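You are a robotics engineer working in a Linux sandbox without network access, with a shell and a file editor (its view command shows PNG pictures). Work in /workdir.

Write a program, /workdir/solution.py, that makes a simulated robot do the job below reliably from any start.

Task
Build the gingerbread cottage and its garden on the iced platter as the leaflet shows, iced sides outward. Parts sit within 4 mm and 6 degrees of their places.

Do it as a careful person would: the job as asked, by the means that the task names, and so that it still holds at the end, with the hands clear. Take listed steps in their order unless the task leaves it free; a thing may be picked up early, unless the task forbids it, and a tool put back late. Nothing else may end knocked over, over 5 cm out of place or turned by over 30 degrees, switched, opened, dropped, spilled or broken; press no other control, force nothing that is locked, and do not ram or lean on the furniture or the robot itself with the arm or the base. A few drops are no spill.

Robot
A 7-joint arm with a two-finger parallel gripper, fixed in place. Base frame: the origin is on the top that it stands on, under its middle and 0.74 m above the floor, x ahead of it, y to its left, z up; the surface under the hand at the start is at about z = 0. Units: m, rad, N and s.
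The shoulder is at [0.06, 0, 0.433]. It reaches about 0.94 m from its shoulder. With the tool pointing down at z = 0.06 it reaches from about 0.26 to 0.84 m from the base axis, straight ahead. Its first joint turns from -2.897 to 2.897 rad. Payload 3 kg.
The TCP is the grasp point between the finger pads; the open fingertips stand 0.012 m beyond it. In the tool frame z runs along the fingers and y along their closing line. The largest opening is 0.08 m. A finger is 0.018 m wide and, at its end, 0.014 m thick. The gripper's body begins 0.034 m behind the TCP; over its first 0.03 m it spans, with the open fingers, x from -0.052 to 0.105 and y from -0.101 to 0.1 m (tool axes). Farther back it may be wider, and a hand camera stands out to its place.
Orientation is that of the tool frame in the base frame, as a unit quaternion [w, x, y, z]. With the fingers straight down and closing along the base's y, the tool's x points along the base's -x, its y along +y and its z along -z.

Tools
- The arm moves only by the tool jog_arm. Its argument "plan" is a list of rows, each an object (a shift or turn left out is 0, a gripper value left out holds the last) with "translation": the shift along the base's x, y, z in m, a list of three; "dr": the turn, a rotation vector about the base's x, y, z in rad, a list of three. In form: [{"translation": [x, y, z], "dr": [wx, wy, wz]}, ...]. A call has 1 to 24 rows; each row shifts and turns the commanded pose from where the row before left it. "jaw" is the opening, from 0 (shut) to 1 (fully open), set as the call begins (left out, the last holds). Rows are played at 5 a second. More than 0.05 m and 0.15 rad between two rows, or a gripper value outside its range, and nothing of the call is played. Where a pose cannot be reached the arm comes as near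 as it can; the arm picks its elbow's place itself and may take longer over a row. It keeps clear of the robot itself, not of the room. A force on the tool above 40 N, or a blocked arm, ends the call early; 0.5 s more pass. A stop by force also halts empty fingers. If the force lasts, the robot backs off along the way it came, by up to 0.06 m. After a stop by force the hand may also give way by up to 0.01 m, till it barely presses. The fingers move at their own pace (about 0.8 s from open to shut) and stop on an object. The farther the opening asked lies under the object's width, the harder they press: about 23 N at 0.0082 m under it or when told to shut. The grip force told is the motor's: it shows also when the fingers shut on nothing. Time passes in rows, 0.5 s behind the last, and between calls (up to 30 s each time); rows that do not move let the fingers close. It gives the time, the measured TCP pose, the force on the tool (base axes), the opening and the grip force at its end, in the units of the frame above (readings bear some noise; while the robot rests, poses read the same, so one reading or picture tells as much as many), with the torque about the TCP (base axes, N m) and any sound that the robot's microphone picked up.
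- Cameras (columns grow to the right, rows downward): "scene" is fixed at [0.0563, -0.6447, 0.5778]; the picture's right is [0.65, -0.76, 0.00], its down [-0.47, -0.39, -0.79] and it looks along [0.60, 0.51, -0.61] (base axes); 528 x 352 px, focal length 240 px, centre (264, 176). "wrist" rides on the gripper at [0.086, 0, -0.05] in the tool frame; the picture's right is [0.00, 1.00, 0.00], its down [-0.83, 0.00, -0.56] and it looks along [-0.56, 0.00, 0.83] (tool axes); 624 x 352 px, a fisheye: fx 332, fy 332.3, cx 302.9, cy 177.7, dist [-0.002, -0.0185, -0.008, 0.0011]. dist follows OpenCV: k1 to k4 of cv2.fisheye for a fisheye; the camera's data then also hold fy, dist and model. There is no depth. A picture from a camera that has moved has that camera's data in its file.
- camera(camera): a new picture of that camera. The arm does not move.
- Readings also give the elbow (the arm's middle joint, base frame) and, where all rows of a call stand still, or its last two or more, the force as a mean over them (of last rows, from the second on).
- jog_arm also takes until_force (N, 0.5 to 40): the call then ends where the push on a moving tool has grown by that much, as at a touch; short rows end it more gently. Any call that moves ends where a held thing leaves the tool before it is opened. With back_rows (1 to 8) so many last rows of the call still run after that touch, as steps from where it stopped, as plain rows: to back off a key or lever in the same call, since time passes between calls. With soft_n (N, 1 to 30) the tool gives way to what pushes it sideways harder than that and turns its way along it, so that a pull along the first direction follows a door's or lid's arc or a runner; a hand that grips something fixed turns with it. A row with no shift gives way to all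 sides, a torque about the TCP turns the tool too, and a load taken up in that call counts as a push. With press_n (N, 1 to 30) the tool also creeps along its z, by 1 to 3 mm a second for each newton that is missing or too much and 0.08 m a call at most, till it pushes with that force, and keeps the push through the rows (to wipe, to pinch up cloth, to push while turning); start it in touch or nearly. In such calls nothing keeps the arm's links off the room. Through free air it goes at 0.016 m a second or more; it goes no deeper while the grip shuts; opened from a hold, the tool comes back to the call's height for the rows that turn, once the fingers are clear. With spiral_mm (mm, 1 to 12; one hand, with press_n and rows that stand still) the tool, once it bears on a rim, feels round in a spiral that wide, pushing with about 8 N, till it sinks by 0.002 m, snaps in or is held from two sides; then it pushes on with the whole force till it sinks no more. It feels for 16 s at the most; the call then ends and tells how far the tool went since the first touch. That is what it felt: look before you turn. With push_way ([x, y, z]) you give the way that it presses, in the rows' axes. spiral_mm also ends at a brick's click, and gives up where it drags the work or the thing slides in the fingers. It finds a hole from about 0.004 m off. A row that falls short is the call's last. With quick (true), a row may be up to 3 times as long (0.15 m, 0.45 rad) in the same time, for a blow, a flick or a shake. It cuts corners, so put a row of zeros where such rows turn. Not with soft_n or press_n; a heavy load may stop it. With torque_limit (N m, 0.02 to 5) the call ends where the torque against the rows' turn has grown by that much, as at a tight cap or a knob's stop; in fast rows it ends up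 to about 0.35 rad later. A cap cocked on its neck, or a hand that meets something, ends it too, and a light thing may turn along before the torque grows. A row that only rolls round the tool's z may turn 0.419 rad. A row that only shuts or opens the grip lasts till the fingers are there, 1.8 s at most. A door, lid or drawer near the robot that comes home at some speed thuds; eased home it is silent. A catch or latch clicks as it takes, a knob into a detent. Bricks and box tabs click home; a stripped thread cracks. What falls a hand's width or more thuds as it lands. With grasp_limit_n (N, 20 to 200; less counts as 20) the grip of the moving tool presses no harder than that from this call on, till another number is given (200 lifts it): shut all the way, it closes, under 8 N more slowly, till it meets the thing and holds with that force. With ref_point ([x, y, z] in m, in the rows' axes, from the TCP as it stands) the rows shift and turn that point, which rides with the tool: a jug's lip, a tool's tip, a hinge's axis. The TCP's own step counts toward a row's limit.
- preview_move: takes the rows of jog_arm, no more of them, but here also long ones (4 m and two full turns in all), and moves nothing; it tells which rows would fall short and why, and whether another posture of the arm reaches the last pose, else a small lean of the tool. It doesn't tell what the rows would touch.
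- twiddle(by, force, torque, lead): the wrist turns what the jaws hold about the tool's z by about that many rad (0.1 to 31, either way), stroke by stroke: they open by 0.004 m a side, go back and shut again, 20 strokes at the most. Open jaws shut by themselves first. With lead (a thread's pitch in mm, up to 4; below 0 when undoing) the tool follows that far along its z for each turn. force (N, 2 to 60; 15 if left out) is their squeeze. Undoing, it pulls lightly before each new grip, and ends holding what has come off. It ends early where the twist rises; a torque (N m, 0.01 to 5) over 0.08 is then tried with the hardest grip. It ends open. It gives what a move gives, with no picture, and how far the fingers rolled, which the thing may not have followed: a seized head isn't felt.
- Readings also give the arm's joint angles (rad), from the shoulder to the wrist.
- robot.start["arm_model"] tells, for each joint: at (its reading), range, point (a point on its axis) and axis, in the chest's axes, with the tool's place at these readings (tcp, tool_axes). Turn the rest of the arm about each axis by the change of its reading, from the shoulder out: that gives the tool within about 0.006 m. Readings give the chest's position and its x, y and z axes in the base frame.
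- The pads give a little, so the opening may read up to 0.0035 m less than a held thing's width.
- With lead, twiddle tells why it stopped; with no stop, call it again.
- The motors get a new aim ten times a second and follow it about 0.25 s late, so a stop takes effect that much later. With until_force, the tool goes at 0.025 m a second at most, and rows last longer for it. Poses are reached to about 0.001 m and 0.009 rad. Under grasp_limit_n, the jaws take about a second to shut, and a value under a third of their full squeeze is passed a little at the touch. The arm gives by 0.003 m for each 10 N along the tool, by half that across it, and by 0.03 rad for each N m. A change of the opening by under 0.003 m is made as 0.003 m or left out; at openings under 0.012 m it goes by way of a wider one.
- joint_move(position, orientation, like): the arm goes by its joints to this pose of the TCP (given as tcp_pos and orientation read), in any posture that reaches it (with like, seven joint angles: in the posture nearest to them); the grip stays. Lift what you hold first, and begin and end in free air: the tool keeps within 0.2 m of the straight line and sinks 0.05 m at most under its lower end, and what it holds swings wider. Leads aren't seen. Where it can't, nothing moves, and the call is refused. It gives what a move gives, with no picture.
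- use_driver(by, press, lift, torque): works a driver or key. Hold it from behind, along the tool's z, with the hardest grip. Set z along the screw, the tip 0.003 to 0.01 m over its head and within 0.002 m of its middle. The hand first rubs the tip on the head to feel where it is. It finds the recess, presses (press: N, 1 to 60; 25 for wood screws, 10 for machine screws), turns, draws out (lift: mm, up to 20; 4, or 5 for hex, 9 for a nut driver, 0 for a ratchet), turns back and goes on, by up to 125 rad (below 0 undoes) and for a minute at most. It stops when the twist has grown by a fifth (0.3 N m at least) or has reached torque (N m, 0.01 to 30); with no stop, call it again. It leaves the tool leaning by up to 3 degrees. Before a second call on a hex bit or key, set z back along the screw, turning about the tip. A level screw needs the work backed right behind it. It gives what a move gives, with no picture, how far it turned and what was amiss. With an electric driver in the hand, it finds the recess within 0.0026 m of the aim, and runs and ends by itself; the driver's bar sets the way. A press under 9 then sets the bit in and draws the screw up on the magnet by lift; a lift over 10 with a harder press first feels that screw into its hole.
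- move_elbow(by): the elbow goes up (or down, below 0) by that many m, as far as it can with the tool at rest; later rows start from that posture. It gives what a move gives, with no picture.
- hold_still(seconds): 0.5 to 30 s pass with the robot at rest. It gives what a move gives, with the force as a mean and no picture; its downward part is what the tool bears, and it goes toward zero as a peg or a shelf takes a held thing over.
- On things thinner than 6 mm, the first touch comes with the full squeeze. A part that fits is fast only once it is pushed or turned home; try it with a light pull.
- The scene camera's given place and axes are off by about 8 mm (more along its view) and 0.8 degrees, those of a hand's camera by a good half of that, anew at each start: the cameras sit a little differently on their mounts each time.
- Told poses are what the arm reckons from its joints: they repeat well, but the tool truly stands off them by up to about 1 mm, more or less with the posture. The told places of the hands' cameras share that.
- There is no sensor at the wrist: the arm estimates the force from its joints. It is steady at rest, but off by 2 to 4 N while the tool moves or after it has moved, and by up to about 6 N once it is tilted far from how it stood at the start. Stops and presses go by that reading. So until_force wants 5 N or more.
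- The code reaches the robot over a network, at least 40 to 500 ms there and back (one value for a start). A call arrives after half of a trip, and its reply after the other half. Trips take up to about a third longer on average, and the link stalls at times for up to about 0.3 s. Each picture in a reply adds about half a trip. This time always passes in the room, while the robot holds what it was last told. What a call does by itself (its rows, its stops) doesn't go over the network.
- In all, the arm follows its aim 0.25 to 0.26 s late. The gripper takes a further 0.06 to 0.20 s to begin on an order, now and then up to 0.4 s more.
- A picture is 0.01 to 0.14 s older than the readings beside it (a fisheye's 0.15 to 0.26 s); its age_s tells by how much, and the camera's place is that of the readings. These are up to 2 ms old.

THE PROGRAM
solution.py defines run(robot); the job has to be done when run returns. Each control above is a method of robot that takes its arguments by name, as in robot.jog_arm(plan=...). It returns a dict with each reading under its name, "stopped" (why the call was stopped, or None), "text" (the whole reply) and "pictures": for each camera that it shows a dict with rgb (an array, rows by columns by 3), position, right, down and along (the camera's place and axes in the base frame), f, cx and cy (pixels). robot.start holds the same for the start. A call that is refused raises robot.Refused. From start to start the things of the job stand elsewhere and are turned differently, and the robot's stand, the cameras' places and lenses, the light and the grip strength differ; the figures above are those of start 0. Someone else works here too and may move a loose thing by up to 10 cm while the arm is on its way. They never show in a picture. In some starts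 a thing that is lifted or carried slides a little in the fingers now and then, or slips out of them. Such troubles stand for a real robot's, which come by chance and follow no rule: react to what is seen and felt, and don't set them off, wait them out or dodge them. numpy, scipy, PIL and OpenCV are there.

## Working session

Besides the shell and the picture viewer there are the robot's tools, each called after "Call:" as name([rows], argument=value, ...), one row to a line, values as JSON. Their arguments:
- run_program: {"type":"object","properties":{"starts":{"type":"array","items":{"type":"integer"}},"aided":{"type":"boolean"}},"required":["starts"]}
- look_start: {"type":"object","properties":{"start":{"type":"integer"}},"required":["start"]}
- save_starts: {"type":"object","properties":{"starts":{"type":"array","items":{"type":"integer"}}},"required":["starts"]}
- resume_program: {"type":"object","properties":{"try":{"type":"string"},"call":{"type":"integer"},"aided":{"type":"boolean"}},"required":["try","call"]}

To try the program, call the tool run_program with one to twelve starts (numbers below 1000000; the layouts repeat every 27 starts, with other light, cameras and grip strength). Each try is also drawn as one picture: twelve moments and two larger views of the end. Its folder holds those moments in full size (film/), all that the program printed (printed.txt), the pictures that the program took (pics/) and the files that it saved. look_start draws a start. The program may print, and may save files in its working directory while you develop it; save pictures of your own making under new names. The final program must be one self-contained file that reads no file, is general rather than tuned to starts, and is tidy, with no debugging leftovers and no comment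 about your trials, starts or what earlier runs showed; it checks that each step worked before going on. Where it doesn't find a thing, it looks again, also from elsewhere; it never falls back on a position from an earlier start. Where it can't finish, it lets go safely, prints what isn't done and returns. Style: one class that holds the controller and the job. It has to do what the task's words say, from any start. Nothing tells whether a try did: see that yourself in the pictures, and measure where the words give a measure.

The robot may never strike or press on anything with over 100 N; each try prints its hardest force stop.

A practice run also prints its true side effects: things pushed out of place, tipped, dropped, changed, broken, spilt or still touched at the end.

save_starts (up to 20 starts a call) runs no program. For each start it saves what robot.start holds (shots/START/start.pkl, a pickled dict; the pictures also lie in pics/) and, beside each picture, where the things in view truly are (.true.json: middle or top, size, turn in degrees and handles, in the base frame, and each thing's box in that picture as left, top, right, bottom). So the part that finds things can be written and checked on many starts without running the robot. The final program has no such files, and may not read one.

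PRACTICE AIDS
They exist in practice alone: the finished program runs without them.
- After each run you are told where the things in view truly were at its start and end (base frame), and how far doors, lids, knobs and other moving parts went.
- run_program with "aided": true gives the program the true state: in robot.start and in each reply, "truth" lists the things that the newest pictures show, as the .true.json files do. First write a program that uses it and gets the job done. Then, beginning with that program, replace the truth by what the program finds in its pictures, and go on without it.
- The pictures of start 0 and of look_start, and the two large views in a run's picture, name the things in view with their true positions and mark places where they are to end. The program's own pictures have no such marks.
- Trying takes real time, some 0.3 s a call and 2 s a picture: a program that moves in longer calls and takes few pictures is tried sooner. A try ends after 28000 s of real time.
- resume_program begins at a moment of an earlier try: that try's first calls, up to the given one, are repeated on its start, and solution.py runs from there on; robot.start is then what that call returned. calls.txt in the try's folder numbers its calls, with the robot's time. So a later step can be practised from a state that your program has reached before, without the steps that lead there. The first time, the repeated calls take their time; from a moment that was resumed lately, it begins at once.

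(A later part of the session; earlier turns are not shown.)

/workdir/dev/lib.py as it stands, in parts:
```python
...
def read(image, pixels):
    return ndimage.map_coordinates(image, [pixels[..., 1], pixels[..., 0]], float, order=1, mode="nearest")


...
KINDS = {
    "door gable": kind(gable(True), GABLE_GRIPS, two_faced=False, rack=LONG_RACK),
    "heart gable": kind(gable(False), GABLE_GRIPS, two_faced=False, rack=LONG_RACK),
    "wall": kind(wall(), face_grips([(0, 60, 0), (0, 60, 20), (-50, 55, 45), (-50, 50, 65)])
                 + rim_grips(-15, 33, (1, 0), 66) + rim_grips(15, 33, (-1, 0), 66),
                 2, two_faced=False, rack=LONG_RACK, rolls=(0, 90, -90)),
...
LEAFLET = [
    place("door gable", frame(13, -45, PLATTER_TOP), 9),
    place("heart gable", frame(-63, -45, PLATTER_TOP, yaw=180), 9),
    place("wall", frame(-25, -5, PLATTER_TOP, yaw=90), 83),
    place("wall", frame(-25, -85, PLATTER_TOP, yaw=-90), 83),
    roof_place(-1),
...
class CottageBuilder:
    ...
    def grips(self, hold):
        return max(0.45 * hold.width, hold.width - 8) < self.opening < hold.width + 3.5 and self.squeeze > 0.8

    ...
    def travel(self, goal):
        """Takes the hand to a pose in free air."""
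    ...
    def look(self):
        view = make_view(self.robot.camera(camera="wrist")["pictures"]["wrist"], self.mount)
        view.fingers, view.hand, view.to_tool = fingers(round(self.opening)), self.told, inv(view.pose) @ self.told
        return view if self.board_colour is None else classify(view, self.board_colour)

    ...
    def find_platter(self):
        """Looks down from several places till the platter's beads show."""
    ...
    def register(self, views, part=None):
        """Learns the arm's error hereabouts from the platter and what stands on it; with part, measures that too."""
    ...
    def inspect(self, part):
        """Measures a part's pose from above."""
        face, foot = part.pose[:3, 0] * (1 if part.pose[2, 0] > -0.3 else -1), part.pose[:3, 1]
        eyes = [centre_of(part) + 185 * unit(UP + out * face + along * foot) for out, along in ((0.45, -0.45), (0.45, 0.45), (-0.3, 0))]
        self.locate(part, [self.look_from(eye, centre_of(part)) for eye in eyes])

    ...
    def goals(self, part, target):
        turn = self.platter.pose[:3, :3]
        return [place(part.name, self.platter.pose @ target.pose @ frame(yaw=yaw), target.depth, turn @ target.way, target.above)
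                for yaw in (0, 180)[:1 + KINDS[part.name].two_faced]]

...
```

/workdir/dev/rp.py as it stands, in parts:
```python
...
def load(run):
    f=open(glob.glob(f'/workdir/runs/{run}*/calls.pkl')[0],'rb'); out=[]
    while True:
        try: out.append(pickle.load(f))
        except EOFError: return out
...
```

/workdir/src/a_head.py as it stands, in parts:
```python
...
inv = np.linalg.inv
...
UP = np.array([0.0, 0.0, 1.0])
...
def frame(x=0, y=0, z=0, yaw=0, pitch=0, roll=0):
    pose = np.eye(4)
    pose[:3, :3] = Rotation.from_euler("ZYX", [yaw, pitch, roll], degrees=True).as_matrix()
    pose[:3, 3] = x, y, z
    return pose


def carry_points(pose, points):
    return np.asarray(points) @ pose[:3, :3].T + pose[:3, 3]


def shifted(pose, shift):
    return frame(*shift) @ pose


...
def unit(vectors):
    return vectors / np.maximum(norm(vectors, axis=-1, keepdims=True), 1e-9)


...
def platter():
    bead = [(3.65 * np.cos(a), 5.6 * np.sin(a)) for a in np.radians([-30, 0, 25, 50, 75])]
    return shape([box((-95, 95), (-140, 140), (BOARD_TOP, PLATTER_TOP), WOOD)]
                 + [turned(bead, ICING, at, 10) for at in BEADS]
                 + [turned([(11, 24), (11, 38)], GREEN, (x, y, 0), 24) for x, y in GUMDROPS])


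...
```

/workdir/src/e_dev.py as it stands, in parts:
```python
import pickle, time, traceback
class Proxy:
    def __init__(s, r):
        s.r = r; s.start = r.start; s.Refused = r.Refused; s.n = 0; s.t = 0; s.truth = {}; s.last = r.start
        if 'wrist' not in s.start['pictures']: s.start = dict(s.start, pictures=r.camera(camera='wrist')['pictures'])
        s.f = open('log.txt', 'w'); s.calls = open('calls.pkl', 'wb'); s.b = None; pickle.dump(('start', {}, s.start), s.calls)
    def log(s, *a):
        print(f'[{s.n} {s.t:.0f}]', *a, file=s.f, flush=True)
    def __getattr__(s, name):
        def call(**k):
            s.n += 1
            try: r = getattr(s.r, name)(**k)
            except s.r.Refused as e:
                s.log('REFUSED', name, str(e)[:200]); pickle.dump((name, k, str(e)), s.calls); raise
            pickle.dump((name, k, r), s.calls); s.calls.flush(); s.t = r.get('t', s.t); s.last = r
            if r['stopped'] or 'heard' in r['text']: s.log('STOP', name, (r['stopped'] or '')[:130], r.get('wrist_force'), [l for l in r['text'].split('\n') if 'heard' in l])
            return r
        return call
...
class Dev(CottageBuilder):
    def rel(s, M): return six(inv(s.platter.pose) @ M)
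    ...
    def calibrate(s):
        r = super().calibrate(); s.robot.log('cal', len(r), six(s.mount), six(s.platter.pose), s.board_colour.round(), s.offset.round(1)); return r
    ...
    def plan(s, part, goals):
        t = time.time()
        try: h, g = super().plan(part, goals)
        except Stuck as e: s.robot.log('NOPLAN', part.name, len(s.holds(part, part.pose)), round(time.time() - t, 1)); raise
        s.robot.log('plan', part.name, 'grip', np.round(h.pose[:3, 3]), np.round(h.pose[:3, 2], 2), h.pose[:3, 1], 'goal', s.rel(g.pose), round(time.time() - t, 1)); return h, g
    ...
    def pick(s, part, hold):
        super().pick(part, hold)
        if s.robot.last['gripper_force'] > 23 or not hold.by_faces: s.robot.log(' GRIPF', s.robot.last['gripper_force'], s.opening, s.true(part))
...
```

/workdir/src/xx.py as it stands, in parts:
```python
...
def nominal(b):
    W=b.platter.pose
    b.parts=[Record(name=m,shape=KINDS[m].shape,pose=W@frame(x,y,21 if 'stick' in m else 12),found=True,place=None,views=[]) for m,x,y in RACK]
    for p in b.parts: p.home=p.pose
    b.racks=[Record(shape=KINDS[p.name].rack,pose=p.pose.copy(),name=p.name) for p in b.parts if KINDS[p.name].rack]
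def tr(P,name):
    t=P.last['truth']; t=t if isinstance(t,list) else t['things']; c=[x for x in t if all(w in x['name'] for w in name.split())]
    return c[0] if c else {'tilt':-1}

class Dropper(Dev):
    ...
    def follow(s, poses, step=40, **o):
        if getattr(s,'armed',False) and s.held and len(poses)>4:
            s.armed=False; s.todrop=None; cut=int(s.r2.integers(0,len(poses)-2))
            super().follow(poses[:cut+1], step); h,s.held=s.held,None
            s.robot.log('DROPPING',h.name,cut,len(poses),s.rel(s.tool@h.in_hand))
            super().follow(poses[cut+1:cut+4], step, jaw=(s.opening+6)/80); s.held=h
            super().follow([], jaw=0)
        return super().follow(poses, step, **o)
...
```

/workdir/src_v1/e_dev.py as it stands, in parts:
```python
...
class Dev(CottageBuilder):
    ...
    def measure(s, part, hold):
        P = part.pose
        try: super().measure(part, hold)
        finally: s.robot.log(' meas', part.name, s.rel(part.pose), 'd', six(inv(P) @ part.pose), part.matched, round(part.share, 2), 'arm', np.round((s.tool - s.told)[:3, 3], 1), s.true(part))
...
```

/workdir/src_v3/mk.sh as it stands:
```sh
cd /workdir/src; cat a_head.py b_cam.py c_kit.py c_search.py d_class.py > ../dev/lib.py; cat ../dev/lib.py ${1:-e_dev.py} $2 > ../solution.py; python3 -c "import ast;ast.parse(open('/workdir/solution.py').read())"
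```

```bash
cd /workdir; cat src/x3.py | head -70; cat src/x4.py; ls runs | tr '\n' ' '
```

```text
RACK=[('door gable',-5,-285),('heart gable',-85,-285),('wall',0,250),('wall',80,250),('roof',80,-285),('roof',160,-285),('candy stick',165,0),('forked tree',-85,210),('arched tree',-85,315),('fence',160,210),('fence',160,315),('yellow lollipop',0,360),('pink lollipop',80,360)]
def nominal(b):
    W=b.platter.pose
    b.parts=[Record(name=m,shape=KINDS[m].shape,pose=W@frame(x,y,21 if 'stick' in m else 12),found=True,place=None,views=[]) for m,x,y in RACK]
    for p in b.parts: p.home=p.pose
    b.racks=[Record(shape=KINDS[p.name].rack,pose=p.pose.copy(),name=p.name) for p in b.parts if KINDS[p.name].rack]
def tr(P,name):
    t=P.last['truth']; t=t if isinstance(t,list) else t['things']; c=[x for x in t if all(w in x['name'] for w in name.split())]
    return c[0] if c else {'tilt':-1}
def run(robot):
    np.set_printoptions(suppress=True, linewidth=200); P = Proxy(robot); b = Dev(P); out=[]
    b.find_platter(); b.calibrate(); nominal(b); rng=np.random.default_rng(int(abs(b.mount[0,3])*1e4))
    for part,target in zip(b.parts[11:],LEAFLET[11:]):
        fails=0
        for n in range(8):
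            try:
                if not part.found:
                    fails+=1
                    if fails>2: break
                    t=tr(P,part.name); h=b.platter.pose@target.pose@frame(z=7); z=unit(np.array(t['centre'])*1000-h[:3,3])
                    if t['tilt']>25 or z[2]<.9: break
                    x=unit(np.cross(h[:3,1],z)); h[:3,:3]=np.array([x,np.cross(z,x),z]).T; part.pose=h@frame(z=-7); part.found=True; P.log('SEED')
                hold,goal=b.plan(part,target); b.measure(part,hold); t0=tr(P,part.name)['tilt']
                hold.shut=rng.choice([5.5,6.2])
                b.pick(part,hold); g=(P.last['opening'],P.last['gripper_force'])
                tool=lambda h,y=0: shifted(goal.pose@frame(y=y),UP*h)@inv(part.in_hand)
                b.travel(tool(25)); b.register([b.look()]); i0=P.n
                mode=rng.choice([0.7,0,-1.2]); dither=rng.random()<.5
                b.follow([tool(17)],5); b.follow([tool(2)],2,until_force=10)
                if dither:
                    for y in (2,-.9,0): b.follow([tool(2,y)],1)
                b.follow([tool(mode)],.5)
                b.look(); i1=P.n; t1=tr(P,part.name); part.pose=b.tool@part.in_hand; rel=b.rel(part.pose); g1=b.squeeze
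                b.held=None; b.follow([],jaw=32/80); b.follow([]); t2=tr(P,part.name)['tilt']
                b.follow([b.tool@frame(z=-35)],8)
                out.append(dict(name=part.name,n=n,t0=t0,mode=mode,dither=dither,shut=hold.shut,i0=i0,i1=i1,t1=t1,t2=t2,rel=rel,g=g,g1=g1,in_hand=part.in_hand,hold=hold.pose,err=b.arm_error))
                try: b.inspect(part)
                finally:
                    out[-1]['t3']=tr(P,part.name); P.log('TRIAL',t0,mode,dither,g,rel,t1['tilt'],t2,out[-1]['t3']['tilt']); pickle.dump(out,open('out.pkl','wb'))
            except (Stuck,Dropped) as e:
                P.log('TROUBLE',repr(e))
                if b.held: return
    for k,z,w,soft in ((7,66,56,1),(8,66,56,0),(9,30,60,1),(10,30,60,0),(0,89,70.6,1),(1,89,70.6,0)):
        part=b.parts[k]
        try:
            for side in (1,-1):
                T=part.pose@grip((0,0,z),np.array([0,0,-1.]),np.array([0,side,0.]),w).pose
                if b.reachable(T) and b.reachable(T@frame(z=-45)) and b.room(T,2,79,part)>0: break
            else: P.log('RIM no reach',part.name); continue
            b.set_jaws(80); b.travel(T@frame(z=-45)); b.follow([T],4,until_force=10)
            b.follow([],jaw=(w-1.5)/80 if soft else 0,grasp_limit_n=20); a=(P.last['opening'],P.last['gripper_force']); b.follow([])
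            P.log('RIM',part.name,soft,a,P.last['opening'],P.last['gripper_force']); b.follow([],jaw=1); b.follow([T@frame(z=-45)],8)
        except Stuck as e: P.log('RIM trouble',repr(e))

RACK=[('door gable',-5,-285),('heart gable',-85,-285),('wall',0,250),('wall',80,250),('roof',80,-285),('roof',160,-285),('candy stick',165,0),('forked tree',-85,210),('arched tree',-85,315),('fence',160,210),('fence',160,315),('yellow lollipop',0,360),('pink lollipop',80,360)]
def nominal(b):
    W=b.platter.pose
    b.parts=[Record(name=m,shape=KINDS[m].shape,pose=W@frame(x,y,21 if 'stick' in m else 12),found=True,place=None,views=[]) for m,x,y in RACK]
    for p in b.parts: p.home=p.pose
    b.racks=[Record(shape=KINDS[p.name].rack,pose=p.pose.copy(),name=p.name) for p in b.parts if KINDS[p.name].rack]
def tr(P,name):
    t=P.last['truth']; t=t if isinstance(t,list) else t['things']; c=[x for x in t if all(w in x['name'] for w in name.split())]
    return c[0] if c else {'tilt':-1}
def guide(b,part,target,end,press,spot,P):
    goal=b.platter.pose@target.pose
    top=carry_points(inv(goal)@part.pose,[0,0,68])[:2]
    def tool(xy,lift,yaw):
        r=norm(xy); return goal@frame(*xy,np.sqrt(68**2-(1.1*r)**2)+0.02*r+lift,yaw=yaw,pitch=180)@frame(0,spot,-12)
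    b.set_jaws(0)
    yaws=[y for y in (0,180,90,270) if all(b.room(tool(p,0,y),3,1,part)>2 and b.reachable(tool(p,0,y)) for p in (top,end))]
    if not yaws: raise Stuck('no yaw')
    yaw=min(yaws,key=lambda y:gap(b.tool,tool(top,0,y))[1])
    b.travel(tool(top,14,yaw)); b.register([b.look()])
    b.follow([tool(top,3,yaw)],4); F0=P.last['wrist_force'][2]; b.follow([tool(top,-press,yaw)],1); F1=P.last['wrist_force'][2]; ta=tr(P,part.name)['tilt']
    b.follow([tool(p,-press,yaw) for p in np.linspace(top,end,4)[1:]],1); F2=P.last['wrist_force'][2]; tb=tr(P,part.name)['tilt']
    b.follow([tool(end,2,yaw)],.4); b.follow([tool(end,20,yaw)],6)
    lean=(end-[0,0]); part.pose=goal@twist(np.r_[0,0,0,-lean[1]/60,lean[0]/60,0],(0,0,7)); part.views=[]
    return dict(yaw=yaw,top=top.round(1),F=(round(F1-F0,1),round(F2-F0,1)),ta=ta,tb=tb,tc=tr(P,part.name)['tilt'],tyaw=tr(P,part.name)['yaw'])
def run(robot):
    np.set_printoptions(suppress=True, linewidth=200); P = Proxy(robot); b = Dev(P); out=[]
    b.find_platter(); b.calibrate(); nominal(b); rng=np.random.default_rng(int(abs(b.mount[0,3])*1e4))
    for part,target in zip(b.parts[11:],LEAFLET[11:]):
        try:
            hold,goal=b.plan(part,target); b.measure(part,hold); b.pick(part,hold)
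            tool=lambda h,y=0: shifted(goal.pose@frame(y=y),UP*h)@inv(part.in_hand)
            b.travel(tool(25)); b.register([b.look()]); b.follow([tool(17)],5); b.follow([tool(0)],2,until_force=10)
            part.pose=b.tool@part.in_hand; b.let_go(32); b.inspect(part); P.log('FIRST',tr(P,part.name)['tilt'])
            G=b.platter.pose@target.pose
            if gap(G,part.pose)[1]>90: part.pose=part.pose@frame(yaw=180)
            for n in range(N):
                if part.pose[2,2]>np.cos(np.radians(3)):
                    a=rng.uniform(0,6.28); r=guide(b,part,target,9*np.array([np.cos(a),np.sin(a)]),1.2,7,P); P.log('KNOCK',r); b.inspect(part)
                top=carry_points(inv(G)@part.pose,[0,0,68])[:2]; press=rng.choice([.6,1.2,2.]); spot=rng.choice([0,7]); over=rng.choice([0.5,1.5]); t0=tr(P,part.name)['tilt']
                r=guide(b,part,target,-over*unit(top),press,spot,P); b.inspect(part)
                r.update(t0=t0,press=press,spot=spot,over=over,t3=tr(P,part.name)['tilt']); out.append(r); P.log('TRIAL',{k:(float(v) if np.isscalar(v) else v) for k,v in r.items()}); pickle.dump(out,open('out.pkl','wb'))
        except (Stuck,Dropped) as e:
            P.log('TROUBLE',repr(e))
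            if b.held: return
N=5
002_start1 004_start0 005_start4 006_start0 007_start1 007_start2 007_start4 007_start9 008_start2 009_start2 010_start1 010_start10 010_start22 010_start3 010_start5 010_start9 011_start0 012_start1 012_start2 012_start4 013_start10 013_start11 013_start12 013_start14 013_start22 013_start23 013_start3 013_start5 013_start6 013_start7 013_start8 013_start9 014_start9 015_start0 015_start10 015_start11 015_start14 015_start2 015_start22 015_start23 015_start4 015_start5 015_start9 016_start23 017_start23 018_start23 019_start23 020_start23 021_start11 022_start0 022_start10 022_start11 022_start14 022_start2 022_start22 022_start23 022_start4 022_start9 023_start0 024_start22 025_start2 026_start2 027_start2 028_start2 029_start0 029_start1 029_start10 029_start11 029_start22 029_start4 030_start108 030_start109 030_start110 030_start112 030_start115 030_start117 030_start119 030_start120 030_start122 030_start130 030_start131 
```

```bash
cd /workdir; grep -h TRIAL runs/023_start0/log.txt runs/024_start22/log.txt | cut -c1-230 | sed "s/'//g; s/array//; s/np.float64//g" | head -24; python3 - <<'E'
import pickle,glob
for run in ['016','017','018','019','020','021']:
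    f=open(glob.glob(f'runs/{run}*/calls.pkl')[0],'rb'); js=[]
    while True:
        try: n,k,r=pickle.load(f)
        except EOFError: break
        if 'jaw' in k and not isinstance(r,str): js.append((round(k['jaw']*80,1),round(r['opening']*1000,1)))
    print(run,js[:14],len(js))
E
python3 - <<'E'
import pickle,glob,numpy as np,collections
S=collections.defaultdict(list)
for f in glob.glob('/workdir/runs/022*/out.pkl'):
    for o in pickle.load(open(f,'rb')):
        if 't3' in o: S[(o['mode'],bool(o['dither']))].append((o['t1']['tilt'],o['t2'],o['t3']['tilt']))
for k in sorted(S): print(k,len(S[k]),' '.join('%d/%d/%d'%t for t in S[k]))
E
```

```text
[71 134] TRIAL {yaw: 90.0, top: ([8.2, 6.1]), F: (4.2, 5.0), ta: 11.0, tb: 3.0, tc: 10.0, tyaw: 89.0, t0: 10.0, press: 1.2, spot: 7.0, over: 0.5, t3: 10.0}
[90 169] TRIAL {yaw: 90.0, top: ([7.9, 7. ]), F: (3.9, 2.2), ta: 11.0, tb: 0.0, tc: 0.0, tyaw: 88.0, t0: 10.0, press: 1.2, spot: 0.0, over: 0.5, t3: 0.0}
[126 236] TRIAL {yaw: 90.0, top: ([ -0.2, -11.2]), F: (1.8, 1.3), ta: 10.0, tb: 2.0, tc: 10.0, tyaw: 88.0, t0: 10.0, press: 2.0, spot: 0.0, over: 0.5, t3: 10.0}
[145 271] TRIAL {yaw: 90.0, top: ([-7.2, -7.7]), F: (3.5, 2.3), ta: 10.0, tb: 1.0, tc: 0.0, tyaw: 87.0, t0: 10.0, press: 1.2, spot: 0.0, over: 0.5, t3: 0.0}
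[183 342] TRIAL {yaw: 90.0, top: ([10.9, -0.5]), F: (3.6, 6.4), ta: 11.0, tb: 2.0, tc: 0.0, tyaw: 85.0, t0: 11.0, press: 2.0, spot: 7.0, over: 1.5, t3: 0.0}
[256 483] TRIAL {yaw: 90.0, top: ([9.3, 7. ]), F: (2.4, 0.7), ta: 11.0, tb: 1.0, tc: 1.0, tyaw: 91.0, t0: 11.0, press: 0.6, spot: 7.0, over: 1.5, t3: 1.0}
[294 554] TRIAL {yaw: 90.0, top: ([9.3, 7. ]), F: (4.4, 5.5), ta: 11.0, tb: 1.0, tc: 11.0, tyaw: 92.0, t0: 11.0, press: 2.0, spot: 7.0, over: 0.5, t3: 11.0}
[313 590] TRIAL {yaw: 90.0, top: ([11.5,  2.2]), F: (3.7, 2.9), ta: 12.0, tb: 2.0, tc: 11.0, tyaw: 93.0, t0: 11.0, press: 1.2, spot: 0.0, over: 1.5, t3: 11.0}
[332 626] TRIAL {yaw: 90.0, top: ([-11.6,  -2.2]), F: (2.0, 2.5), ta: 11.0, tb: 1.0, tc: 1.0, tyaw: 93.0, t0: 11.0, press: 2.0, spot: 0.0, over: 0.5, t3: 1.0}
[370 695] TRIAL {yaw: 90.0, top: ([-11.2,   3.1]), F: (2.6, 2.1), ta: 11.0, tb: 0.0, tc: 12.0, tyaw: 95.0, t0: 11.0, press: 1.2, spot: 0.0, over: 1.5, t3: 12.0}grep: runs/023_start0/log.txt: No such file or directory
Traceback (most recent call last):
  File "<stdin>", line 3, in <module>
IndexError: list index out of range
```

```bash
cd /workdir; for r in 016 017 018 019 020 021; do ls runs/${r}_*; done | tr '\n' ' '; python3 - <<'E'
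import pickle,glob,numpy as np,collections
S=collections.defaultdict(list)
for f in glob.glob('/workdir/runs/022*/out.pkl'):
    for o in pickle.load(open(f,'rb')):
        if 't3' in o: S[(o['mode'],bool(o['dither']))].append((o['t1']['tilt'],o['t2'],o['t3']['tilt']))
for k in sorted(S): print(k,len(S[k]),' '.join('%d/%d/%d'%t for t in S[k]))
E
cat src/x1.py src/x2.py | cut -c1-220; for r in 017 018 019 020; do cut -c1-250 runs/${r}_*/printed.txt | head -12; done
```

```text
calls.txt film film.png printed.txt solution.py calls.txt film film.png printed.txt solution.py calls.txt film film.png printed.txt solution.py calls.txt film film.png printed.txt solution.py calls.txt film film.png pics printed.txt solution.py calls.txt film film.png printed.txt solution.py def run(robot):
    np.set_printoptions(suppress=True, linewidth=200); P = Proxy(robot); b = Dev(P); out=[]
    b.follow([shifted(b.tool, UP * max(0, 400 - b.tool[2, 3]))], jaw=0.3)
    def J(tag,*rows,**k):
        r=robot.jog_arm(plan=[{'translation':[x/1000 for x in t[:3]],'dr':list(np.radians(t[3:])) if len(t)>3 else [0,0,0]} for t in rows],**k); b.note(r)
        out.append((tag,rows,b.told.copy(),b.joints.copy()))
    Z=(0,0,0)
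    for hd in (90,180):
        b.travel(frame(480,200,200,yaw=hd,roll=180)); J('start',Z)
        for k in range(3): J('zero',Z,Z)
        for k in range(4):
            J('up',(0,0,10),Z); J('down',(0,0,-10),Z)
        for k in range(6): J('down4',(0,0,-4),Z)
        for ax in (0,1):
            for s in (1,-1):
                for k in range(6): J('tiny',tuple(0.25*s*(np.arange(3)==ax)),Z)
        for s in (1,-1):
            for k in range(6): J('tinyrot',(0,0,0,0.1*s,0,0),Z)
        for k in range(3):
            J('up',*[(0,0,2)]*5,Z); J('slowdown',*[(0,0,-1)]*10,Z); J('zero',Z,Z,Z,Z)
    pickle.dump(out,open('out.pkl','wb'))

RACK=[('door gable',-5,-285),('heart gable',-85,-285),('wall',0,250),('wall',80,250),('roof',80,-285),('roof',160,-285),('candy stick',165,0),('forked tree',-85,210),('arched tree',-85,315),('fence',160,210),('fence',160
def nominal(b):
    W=b.platter.pose
    b.parts=[Record(name=m,shape=KINDS[m].shape,pose=W@frame(x,y,21 if 'stick' in m else 12),found=True,place=None,views=[]) for m,x,y in RACK]
    for p in b.parts: p.home=p.pose
    b.racks=[Record(shape=KINDS[p.name].rack,pose=p.pose.copy(),name=p.name) for p in b.parts if KINDS[p.name].rack]
def tr(P,name):
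    t=P.last['truth']; t=t if isinstance(t,list) else t['things']; c=[x for x in t if all(w in x['name'] for w in name.split())]
    return c[0] if c else {'tilt':-1}
def run(robot):
    np.set_printoptions(suppress=True, linewidth=200); P = Proxy(robot); b = Dev(P); out=[]
    b.find_platter(); b.calibrate(); nominal(b); rng=np.random.default_rng(int(abs(b.mount[0,3])*1e4))
    for part,target in zip(b.parts[11:],LEAFLET[11:]):
        fails=0
        for n in range(9):
            try:
                if not part.found:
                    fails+=1
                    if fails>2: break
                    t=tr(P,part.name); h=b.platter.pose@target.pose@frame(z=7); z=unit(np.array(t['centre'])*1000-h[:3,3])
                    if t['tilt']>25 or z[2]<.9: break
                    x=unit(np.cross(h[:3,1],z)); h[:3,:3]=np.array([x,np.cross(z,x),z]).T; part.pose=h@frame(z=-7); part.found=True; P.log('SEED')
                hold,goal=b.plan(part,target); b.measure(part,hold); t0=tr(P,part.name)['tilt']
                lean=np.degrees(np.arccos(part.pose[2,2]))
                if lean<2.5: part.pose=frame(*centre_of(part),np.degrees(np.arctan2(part.pose[1,0],part.pose[0,0])))@frame(*-part.shape.centre)
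                b.pick(part,hold); g=(P.last['opening'],P.last['gripper_force'])
                tool=lambda h: shifted(goal.pose,UP*h)@inv(part.in_hand)
                b.travel(tool(25)); b.register([b.look()]); i0=P.n
                mode=rng.choice(['gap','zero','press','hard','relax']); op=rng.choice([10.5,15,15,25])
                b.follow([tool(17)],5); b.follow([tool(3)],2,until_force=10)
                b.follow([tool({'gap':1.5,'zero':0,'press':-1.2,'hard':-3.5,'relax':-3}[mode])],1)
                if mode=='relax': b.follow([tool(0)],1)
                b.look(); i1=P.n; t1=tr(P,part.name); F=P.last.get('wrist_force'); part.pose=b.tool@part.in_hand; rel=b.rel(part.pose)
                b.held=None; b.follow([],jaw=op/80); b.look(); t2=tr(P,part.name)['tilt']
                b.set_jaws(15); b.follow([b.tool@frame(z=-35)],8)
                out.append(dict(name=part.name,n=n,t0=t0,mode=str(mode),op=op,i0=i0,i1=i1,t1=t1,t2=t2,rel=rel,g=g,in_hand=part.in_hand,hold=hold.pose,err=b.arm_error))
                try: b.inspect(part)
                finally:
                    out[-1]['t3']=tr(P,part.name); P.log('TRIAL',t0,mode,op,rel,t1['tilt'],t2,out[-1]['t3']['tilt']); pickle.dump(out,open('out.pkl','wb'))
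            except (Stuck,Dropped) as e:
                P.log('TROUBLE',repr(e))
                if b.held: return
```

```bash
cd /workdir; cp -r src src_v4; python3 - <<'E'
s=open('src/e_dev.py').read()
s=s.replace("            s.n += 1\n","            s.n += 1\n            if s.n > CAP or time.time() - s.t0 > 3300: raise SystemExit('cap')\n")
s=s.replace("s.n = 0; s.t = 0;","s.n = 0; s.t = 0; s.t0 = time.time();")
s=s.replace("class Proxy:","CAP = 1300\nclass Proxy:")
open('src/e_dev.py','w').write(s)
E
cat > src/x7.py <<'E'

def run(robot):
    np.set_printoptions(suppress=True, linewidth=200); P = Proxy(robot); b = Dev(P); out=[]
    b.find_platter(); b.calibrate(); nominal(b); rng=np.random.default_rng(int(abs(b.mount[0,3])*1e4)); t0=time.time()
    part,target=b.parts[11],LEAFLET[11]; G=b.platter.pose@target.pose
    def T():
        t=tr(P,part.name); return (t['tilt'],)+tuple(carry_points(inv(G),np.array(t['centre'])*1000)[:2].round().astype(int).tolist()) if t['tilt']>=0 else (-1,0,0)
    fails=0
    while time.time()-t0<900 and fails<4:
        try:
            if not b.held:
                if not part.found:
                    t=tr(P,part.name); h=G@frame(z=7); z=unit(np.array(t['centre'])*1000-h[:3,3])
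                    if t['tilt']>25 or z[2]<.9: break
                    x=unit(np.cross(h[:3,1],z)); h[:3,:3]=np.array([x,np.cross(z,x),z]).T; part.pose=h@frame(z=-7); part.found=True
                KINDS[part.name].grips=KINDS[part.name].grips[:2]
                hold,goal=b.plan(part,b.goals(part,target)); b.measure(part,hold); b.pick(part,hold)
                tool=lambda h,y=0: shifted(goal.pose@frame(x=y),UP*h)@inv(part.in_hand)
                b.travel(tool(25)); b.register([b.look()]); b.follow([tool(17)],5); b.follow([tool(2)],2,until_force=10)
            mode=float(rng.choice([1.,0,-1.])); op=float(rng.choice([8.3,9,10])); sweep=float(rng.choice([0,1,1.5]))
            b.follow([tool(mode)],1); i=P.n; b.look(); r=[T()]; rel=b.rel(b.tool@part.in_hand)[:3]-target.pose[:3,3]; o0=b.opening
            b.held=None; b.follow([],jaw=op/80); b.follow([]); o1=b.opening; r.append(T()); b.look()
            if sweep:
                b.follow([tool(mode,sweep)],.5); b.follow([tool(mode,-sweep)],.5); b.follow([tool(mode)],.5)
            r.append(T()); b.look()
            b.follow([],jaw=26/80); b.follow([]); r.append(T()); b.look()
            P.log('TRIAL',i,mode,op,sweep,rel.round(1),round(o0,1),round(o1,1),*r)
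            if r[-1][0]>=0 and abs(r[-1][2])<=1 and r[-1][0]<3:
                b.follow([tool(0)],1); b.follow([],jaw=0,grasp_limit_n=20); b.held=part; b.follow([tool(3)],1)
            else:
                part.pose=b.tool@part.in_hand; b.follow([b.tool@frame(z=-35)],8); b.inspect(part)
        except (Stuck,Dropped) as e:
            P.log('TROUBLE',repr(e)); fails+=1
E
cat src/x0.py src/x7.py > src/xx.py; sh src/mk.sh e_dev.py xx.py
```

```text
(no output)
```

Call:
run_program(starts=[108,109,112,117,122,130], aided=true)

```text
start 108: the program ran to its end; ended at 929 s after 557 calls; force stops 0; side effects: none; picture: runs/031_start108/film.png
truly, at the start (base frame, m): gingerbread door gable middle [0.515, -0.05, 0.071], turned 90.0 degrees; gingerbread heart gable middle [0.435, -0.05, 0.071], turned 90.0 degrees; gingerbread wall middle [0.52, 0.485, 0.045], turned 90.0 degrees; gingerbread wall middle [0.6, 0.485, 0.045], turned 90.0 degrees; gingerbread roof middle [0.6, -0.05, 0.053], turned 90.0 degrees; gingerbread roof middle [0.68, -0.05, 0.053], turned 90.0 degrees; striped candy stick middle [0.685, 0.235, 0.027], turned 179.0 degrees; forked gingerbread tree middle [0.435, 0.445, 0.056], turned 90.0 degrees; arched gingerbread tree middle [0.435, 0.55, 0.056], turned 90.0 degrees; gingerbread fence middle [0.68, 0.445, 0.031], turned 90.0 degrees; gingerbread fence middle [0.68, 0.55, 0.031], turned 90.0 degrees; yellow flower lollipop middle [0.52, 0.595, 0.046], turned 90.0 degrees; pink flower lollipop middle [0.6, 0.595, 0.046], turned 90.0 degrees; gingerbread cottage leaflet middle [0.251, 0.218, 0.133], turned 85.0 degrees; iced platter middle [0.52, 0.235, 0.025], turned 90.0 degrees; green pastry board middle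 [0.56, 0.235, 0.014], turned 90.0 degrees
truly, at the end (base frame, m): gingerbread door gable middle [0.515, -0.05, 0.071], turned 90.0 degrees; gingerbread heart gable middle [0.435, -0.05, 0.071], turned 90.0 degrees; gingerbread wall middle [0.52, 0.485, 0.045], turned 90.0 degrees; gingerbread wall middle [0.6, 0.485, 0.045], turned 90.0 degrees; gingerbread roof middle [0.6, -0.05, 0.053], turned 90.0 degrees; gingerbread roof middle [0.68, -0.05, 0.053], turned 90.0 degrees; striped candy stick middle [0.685, 0.235, 0.027], turned 180.0 degrees; forked gingerbread tree middle [0.435, 0.445, 0.056], turned 90.0 degrees; arched gingerbread tree middle [0.435, 0.55, 0.056], turned 90.0 degrees; gingerbread fence middle [0.68, 0.445, 0.031], turned 90.0 degrees; gingerbread fence middle [0.68, 0.55, 0.031], turned 90.0 degrees; yellow flower lollipop middle [0.58, 0.315, 0.058], turned 90.0 degrees; iced platter middle [0.52, 0.235, 0.025], turned 90.0 degrees; green pastry board middle [0.56, 0.235, 0.014], turned 90.0 degrees; gingerbread cottage leaflet middle [0.251, 0.218, 0.133], turned 85.0 degrees

start 109: the program ran to its end; ended at 925 s after 543 calls; force stops 0; side effects: gc flower0 broken; picture: runs/031_start109/film.png
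truly, at the start (base frame, m): gingerbread door gable middle [0.415, 0.05, 0.071], turned 90.0 degrees; gingerbread heart gable middle [0.335, 0.05, 0.071], turned 90.0 degrees; gingerbread wall middle [0.42, 0.585, 0.045], turned 90.0 degrees; gingerbread wall middle [0.5, 0.585, 0.045], turned 90.0 degrees; gingerbread roof middle [0.5, 0.05, 0.053], turned 90.0 degrees; gingerbread roof middle [0.58, 0.05, 0.053], turned 90.0 degrees; striped candy stick middle [0.585, 0.335, 0.027], turned 179.0 degrees; forked gingerbread tree middle [0.335, 0.545, 0.056], turned 90.0 degrees; arched gingerbread tree middle [0.335, 0.65, 0.056], turned 90.0 degrees; gingerbread fence middle [0.58, 0.545, 0.031], turned 90.0 degrees; gingerbread fence middle [0.58, 0.65, 0.031], turned 90.0 degrees; yellow flower lollipop middle [0.42, 0.695, 0.046], turned 90.0 degrees; pink flower lollipop middle [0.5, 0.695, 0.046], turned 90.0 degrees; iced platter middle [0.42, 0.335, 0.025], turned 90.0 degrees; green pastry board middle [0.46, 0.335, 0.014], turned 90.0 degrees; gingerbread cottage leaflet middle [0.156, 0.447, 0.133], turned 89.0 degrees
truly, at the end (base frame, m): gingerbread door gable middle [0.415, 0.05, 0.071], turned 90.0 degrees; gingerbread heart gable middle [0.335, 0.05, 0.071], turned 90.0 degrees; gingerbread wall middle [0.42, 0.585, 0.045], turned 90.0 degrees; gingerbread wall middle [0.5, 0.585, 0.045], turned 90.0 degrees; gingerbread roof middle [0.5, 0.05, 0.053], turned 90.0 degrees; gingerbread roof middle [0.58, 0.05, 0.053], turned 90.0 degrees; striped candy stick middle [0.585, 0.335, 0.027], turned 180.0 degrees; forked gingerbread tree middle [0.335, 0.545, 0.056], turned 90.0 degrees; arched gingerbread tree middle [0.335, 0.65, 0.056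], turned 90.0 degrees; gingerbread fence middle [0.58, 0.545, 0.031], turned 90.0 degrees; gingerbread fence middle [0.58, 0.65, 0.031], turned 90.0 degrees; yellow flower lollipop middle [0.483, 0.403, 0.058], turned 91.0 degrees; pink flower lollipop middle [0.5, 0.695, 0.046], turned 90.0 degrees; green pastry board middle [0.46, 0.335, 0.014], turned 90.0 degrees; iced platter middle [0.422, 0.335, 0.025], turned 89.0 degrees; gingerbread cottage leaflet middle [0.156, 0.447, 0.133], turned 89.0 degrees

start 112: the program ran to its end; ended at 868 s after 563 calls; force stops 0; side effects: none; picture: runs/031_start112/film.png
truly, at the start (base frame, m): gingerbread door gable middle [0.293, -0.294, 0.071], turned 45.0 degrees; gingerbread heart gable middle [0.237, -0.237, 0.071], turned 45.0 degrees; gingerbread wall middle [0.675, 0.081, 0.045], turned 45.0 degrees; gingerbread wall middle [0.732, 0.025, 0.045], turned 45.0 degrees; gingerbread roof middle [0.353, -0.354, 0.053], turned 45.0 degrees; gingerbread roof middle [0.41, -0.41, 0.053], turned 45.0 degrees; striped candy stick middle [0.615, -0.212, 0.027], turned 134.0 degrees; forked gingerbread tree middle [0.587, 0.113, 0.056], turned 45.0 degrees; arched gingerbread tree middle [0.661, 0.187, 0.056], turned 45.0 degrees; gingerbread fence middle [0.76, -0.06, 0.031], turned 45.0 degrees; gingerbread fence middle [0.834, 0.014, 0.031], turned 45.0 degrees; yellow flower lollipop middle [0.753, 0.159, 0.046], turned 45.0 degrees; pink flower lollipop middle [0.81, 0.102, 0.046], turned 45.0 degrees; iced platter middle [0.498, -0.096, 0.025], turned 45.0 degrees; green pastry board middle [0.527, -0.124, 0.014], turned 45.0 degrees; gingerbread cottage leaflet middle [0.333,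 0.111, 0.133], turned 45.0 degrees
truly, at the end (base frame, m): gingerbread door gable middle [0.293, -0.294, 0.071], turned 45.0 degrees; gingerbread heart gable middle [0.237, -0.237, 0.071], turned 45.0 degrees; gingerbread wall middle [0.675, 0.081, 0.045], turned 45.0 degrees; gingerbread wall middle [0.732, 0.025, 0.045], turned 45.0 degrees; gingerbread roof middle [0.354, -0.354, 0.053], turned 45.0 degrees; gingerbread roof middle [0.41, -0.41, 0.053], turned 45.0 degrees; striped candy stick middle [0.615, -0.212, 0.027], turned 135.0 degrees; forked gingerbread tree middle [0.587, 0.113, 0.056], turned 45.0 degrees; arched gingerbread tree middle [0.661, 0.187, 0.056], turned 45.0 degrees; gingerbread fence middle [0.76, -0.06, 0.031], turned 45.0 degrees; gingerbread fence middle [0.834, 0.014, 0.031], turned 45.0 degrees; yellow flower lollipop middle [0.592, -0.089, 0.058], turned 44.0 degrees; pink flower lollipop middle [0.81, 0.102, 0.046], turned 45.0 degrees; green pastry board middle [0.527, -0.124, 0.014], turned 45.0 degrees; iced platter middle [0.5, -0.096, 0.025], turned 45.0 degrees; gingerbread cottage leaflet middle [0.333, 0.111, 0.133], turned 45.0 degrees

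start 117: the program ran to its end; ended at 870 s after 595 calls; force stops 0; side effects: none; picture: runs/031_start117/film.png
truly, at the start (base frame, m): gingerbread door gable middle [0.465, 0.0, 0.071], turned 90.0 degrees; gingerbread heart gable middle [0.385, 0.0, 0.071], turned 90.0 degrees; gingerbread wall middle [0.47, 0.535, 0.045], turned 90.0 degrees; gingerbread wall middle [0.55, 0.535, 0.045], turned 90.0 degrees; gingerbread roof middle [0.55, 0.0, 0.053], turned 90.0 degrees; gingerbread roof middle [0.63, 0.0, 0.053], turned 90.0 degrees; striped candy stick middle [0.635, 0.285, 0.027], turned 179.0 degrees; forked gingerbread tree middle [0.385, 0.495, 0.056], turned 90.0 degrees; arched gingerbread tree middle [0.385, 0.6, 0.056], turned 90.0 degrees; gingerbread fence middle [0.63, 0.495, 0.031], turned 90.0 degrees; gingerbread fence middle [0.63, 0.6, 0.031], turned 90.0 degrees; yellow flower lollipop middle [0.47, 0.645, 0.046], turned 90.0 degrees; pink flower lollipop middle [0.55, 0.645, 0.046], turned 90.0 degrees; iced platter middle [0.47, 0.285, 0.025], turned 90.0 degrees; gingerbread cottage leaflet middle [0.225, 0.223, 0.133], turned 91.0 degrees; green pastry board middle [0.51, 0.285, 0.014], turned 90.0 degrees
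truly, at the end (base frame, m): gingerbread door gable middle [0.465, 0.0, 0.071], turned 90.0 degrees; gingerbread heart gable middle [0.385, 0.0, 0.071], turned 90.0 degrees; gingerbread wall middle [0.47, 0.535, 0.045], turned 90.0 degrees; gingerbread wall middle [0.55, 0.535, 0.045], turned 90.0 degrees; gingerbread roof middle [0.55, 0.0, 0.053], turned 90.0 degrees; gingerbread roof middle [0.63, 0.0, 0.053], turned 90.0 degrees; striped candy stick middle [0.635, 0.285, 0.027], turned 179.0 degrees; forked gingerbread tree middle [0.385, 0.495, 0.056], turned 90.0 degrees; arched gingerbread tree middle [0.385, 0.6, 0.056], turned 90.0 degrees; gingerbread fence middle [0.63, 0.495, 0.031], turned 90.0 degrees; gingerbread fence middle [0.63, 0.6, 0.031], turned 90.0 degrees; yellow flower lollipop middle [0.529, 0.362, 0.058], turned 90.0 degrees; pink flower lollipop middle [0.55, 0.645, 0.046], turned 90.0 degrees; iced platter middle [0.47, 0.285, 0.025], turned 90.0 degrees; green pastry board middle [0.51, 0.285, 0.014], turned 90.0 degrees; gingerbread cottage leaflet middle [0.225, 0.223, 0.133], turned 91.0 degrees

start 122: the program ran to its end; ended at 869 s after 529 calls; force stops 0; side effects: gc flower0 is still touched; picture: runs/031_start122/film.png
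truly, at the start (base frame, m): gingerbread door gable middle [0.515, -0.05, 0.071], turned 90.0 degrees; gingerbread heart gable middle [0.435, -0.05, 0.071], turned 90.0 degrees; gingerbread wall middle [0.52, 0.485, 0.045], turned 90.0 degrees; gingerbread wall middle [0.6, 0.485, 0.045], turned 90.0 degrees; gingerbread roof middle [0.6, -0.05, 0.053], turned 90.0 degrees; gingerbread roof middle [0.68, -0.05, 0.053], turned 90.0 degrees; striped candy stick middle [0.685, 0.235, 0.027], turned 179.0 degrees; forked gingerbread tree middle [0.435, 0.445, 0.056], turned 90.0 degrees; arched gingerbread tree middle [0.435, 0.55, 0.056], turned 90.0 degrees; gingerbread fence middle [0.68, 0.445, 0.031], turned 90.0 degrees; gingerbread fence middle [0.68, 0.55, 0.031], turned 90.0 degrees; yellow flower lollipop middle [0.52, 0.595, 0.046], turned 90.0 degrees; pink flower lollipop middle [0.6, 0.595, 0.046], turned 90.0 degrees; gingerbread cottage leaflet middle [0.248, 0.228, 0.133], turned 93.0 degrees; yellow t-shirt middle [0.042, 0.395, 0.032], its own corners (two of the hem, then the upper outer ends) [[0.102, 0.398, 0.002], [0.049, 0.392, 0.001], [0.008, 0.496, 0.001], [0.092, 0.317, 0.001]], the middle of its top edge [-0.041, 0.404, 0.003], 19% lying open; iced platter middle [0.52, 0.235, 0.025], turned 90.0 degrees
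truly, at the end (base frame, m): gingerbread door gable middle [0.515, -0.05, 0.071], turned 90.0 degrees; gingerbread heart gable middle [0.435, -0.05, 0.071], turned 90.0 degrees; gingerbread wall middle [0.52, 0.485, 0.045], turned 90.0 degrees; gingerbread wall middle [0.6, 0.485, 0.045], turned 90.0 degrees; gingerbread roof middle [0.6, -0.05, 0.053], turned 90.0 degrees; gingerbread roof middle [0.68, -0.05, 0.053], turned 90.0 degrees; striped candy stick middle [0.685, 0.235, 0.027], turned 180.0 degrees; forked gingerbread tree middle [0.435, 0.445, 0.056], turned 90.0 degrees; arched gingerbread tree middle [0.435, 0.55, 0.056], turned 90.0 degrees; gingerbread fence middle [0.68, 0.445, 0.031], turned 90.0 degrees; yellow flower lollipop middle [0.581, 0.31, 0.062], turned 90.0 degrees; green pastry board middle [0.56, 0.235, 0.014], turned 90.0 degrees; iced platter middle [0.521, 0.235, 0.025], turned 90.0 degrees; gingerbread cottage leaflet middle [0.248, 0.228, 0.133], turned 93.0 degrees

start 130: the program ran to its end; ended at 919 s after 562 calls; force stops 0; side effects: none; picture: runs/031_start130/film.png
truly, at the start (base frame, m): gingerbread door gable middle [0.465, -0.05, 0.071], turned 90.0 degrees; gingerbread heart gable middle [0.385, -0.05, 0.071], turned 90.0 degrees; gingerbread wall middle [0.47, 0.485, 0.045], turned 90.0 degrees; gingerbread wall middle [0.55, 0.485, 0.045], turned 90.0 degrees; gingerbread roof middle [0.55, -0.05, 0.053], turned 90.0 degrees; gingerbread roof middle [0.63, -0.05, 0.053], turned 90.0 degrees; striped candy stick middle [0.635, 0.235, 0.027], turned 179.0 degrees; forked gingerbread tree middle [0.385, 0.445, 0.056], turned 90.0 degrees; arched gingerbread tree middle [0.385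, 0.55, 0.056], turned 90.0 degrees; gingerbread fence middle [0.63, 0.445, 0.031], turned 90.0 degrees; gingerbread fence middle [0.63, 0.55, 0.031], turned 90.0 degrees; yellow flower lollipop middle [0.47, 0.595, 0.046], turned 90.0 degrees; pink flower lollipop middle [0.55, 0.595, 0.046], turned 90.0 degrees; iced platter middle [0.47, 0.235, 0.025], turned 90.0 degrees; green pastry board middle [0.51, 0.235, 0.014], turned 90.0 degrees; gingerbread cottage leaflet middle [0.222, 0.249, 0.133], turned 92.0 degrees
truly, at the end (base frame, m): gingerbread door gable middle [0.465, -0.05, 0.071], turned 90.0 degrees; gingerbread heart gable middle [0.385, -0.05, 0.071], turned 90.0 degrees; gingerbread wall middle [0.47, 0.485, 0.045], turned 90.0 degrees; gingerbread wall middle [0.55, 0.485, 0.045], turned 90.0 degrees; gingerbread roof middle [0.55, -0.05, 0.053], turned 90.0 degrees; gingerbread roof middle [0.63, -0.05, 0.053], turned 90.0 degrees; striped candy stick middle [0.635, 0.235, 0.027], turned 180.0 degrees; forked gingerbread tree middle [0.385, 0.445, 0.056], turned 90.0 degrees; arched gingerbread tree middle [0.385, 0.55, 0.056], turned 90.0 degrees; gingerbread fence middle [0.63, 0.445, 0.031], turned 90.0 degrees; gingerbread fence middle [0.63, 0.55, 0.031], turned 90.0 degrees; yellow flower lollipop middle [0.532, 0.305, 0.058], turned 89.0 degrees; iced platter middle [0.471, 0.235, 0.025], turned 90.0 degrees; green pastry board middle [0.51, 0.235, 0.014], turned 90.0 degrees; gingerbread cottage leaflet middle [0.222, 0.249, 0.133], turned 92.0 degrees
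```

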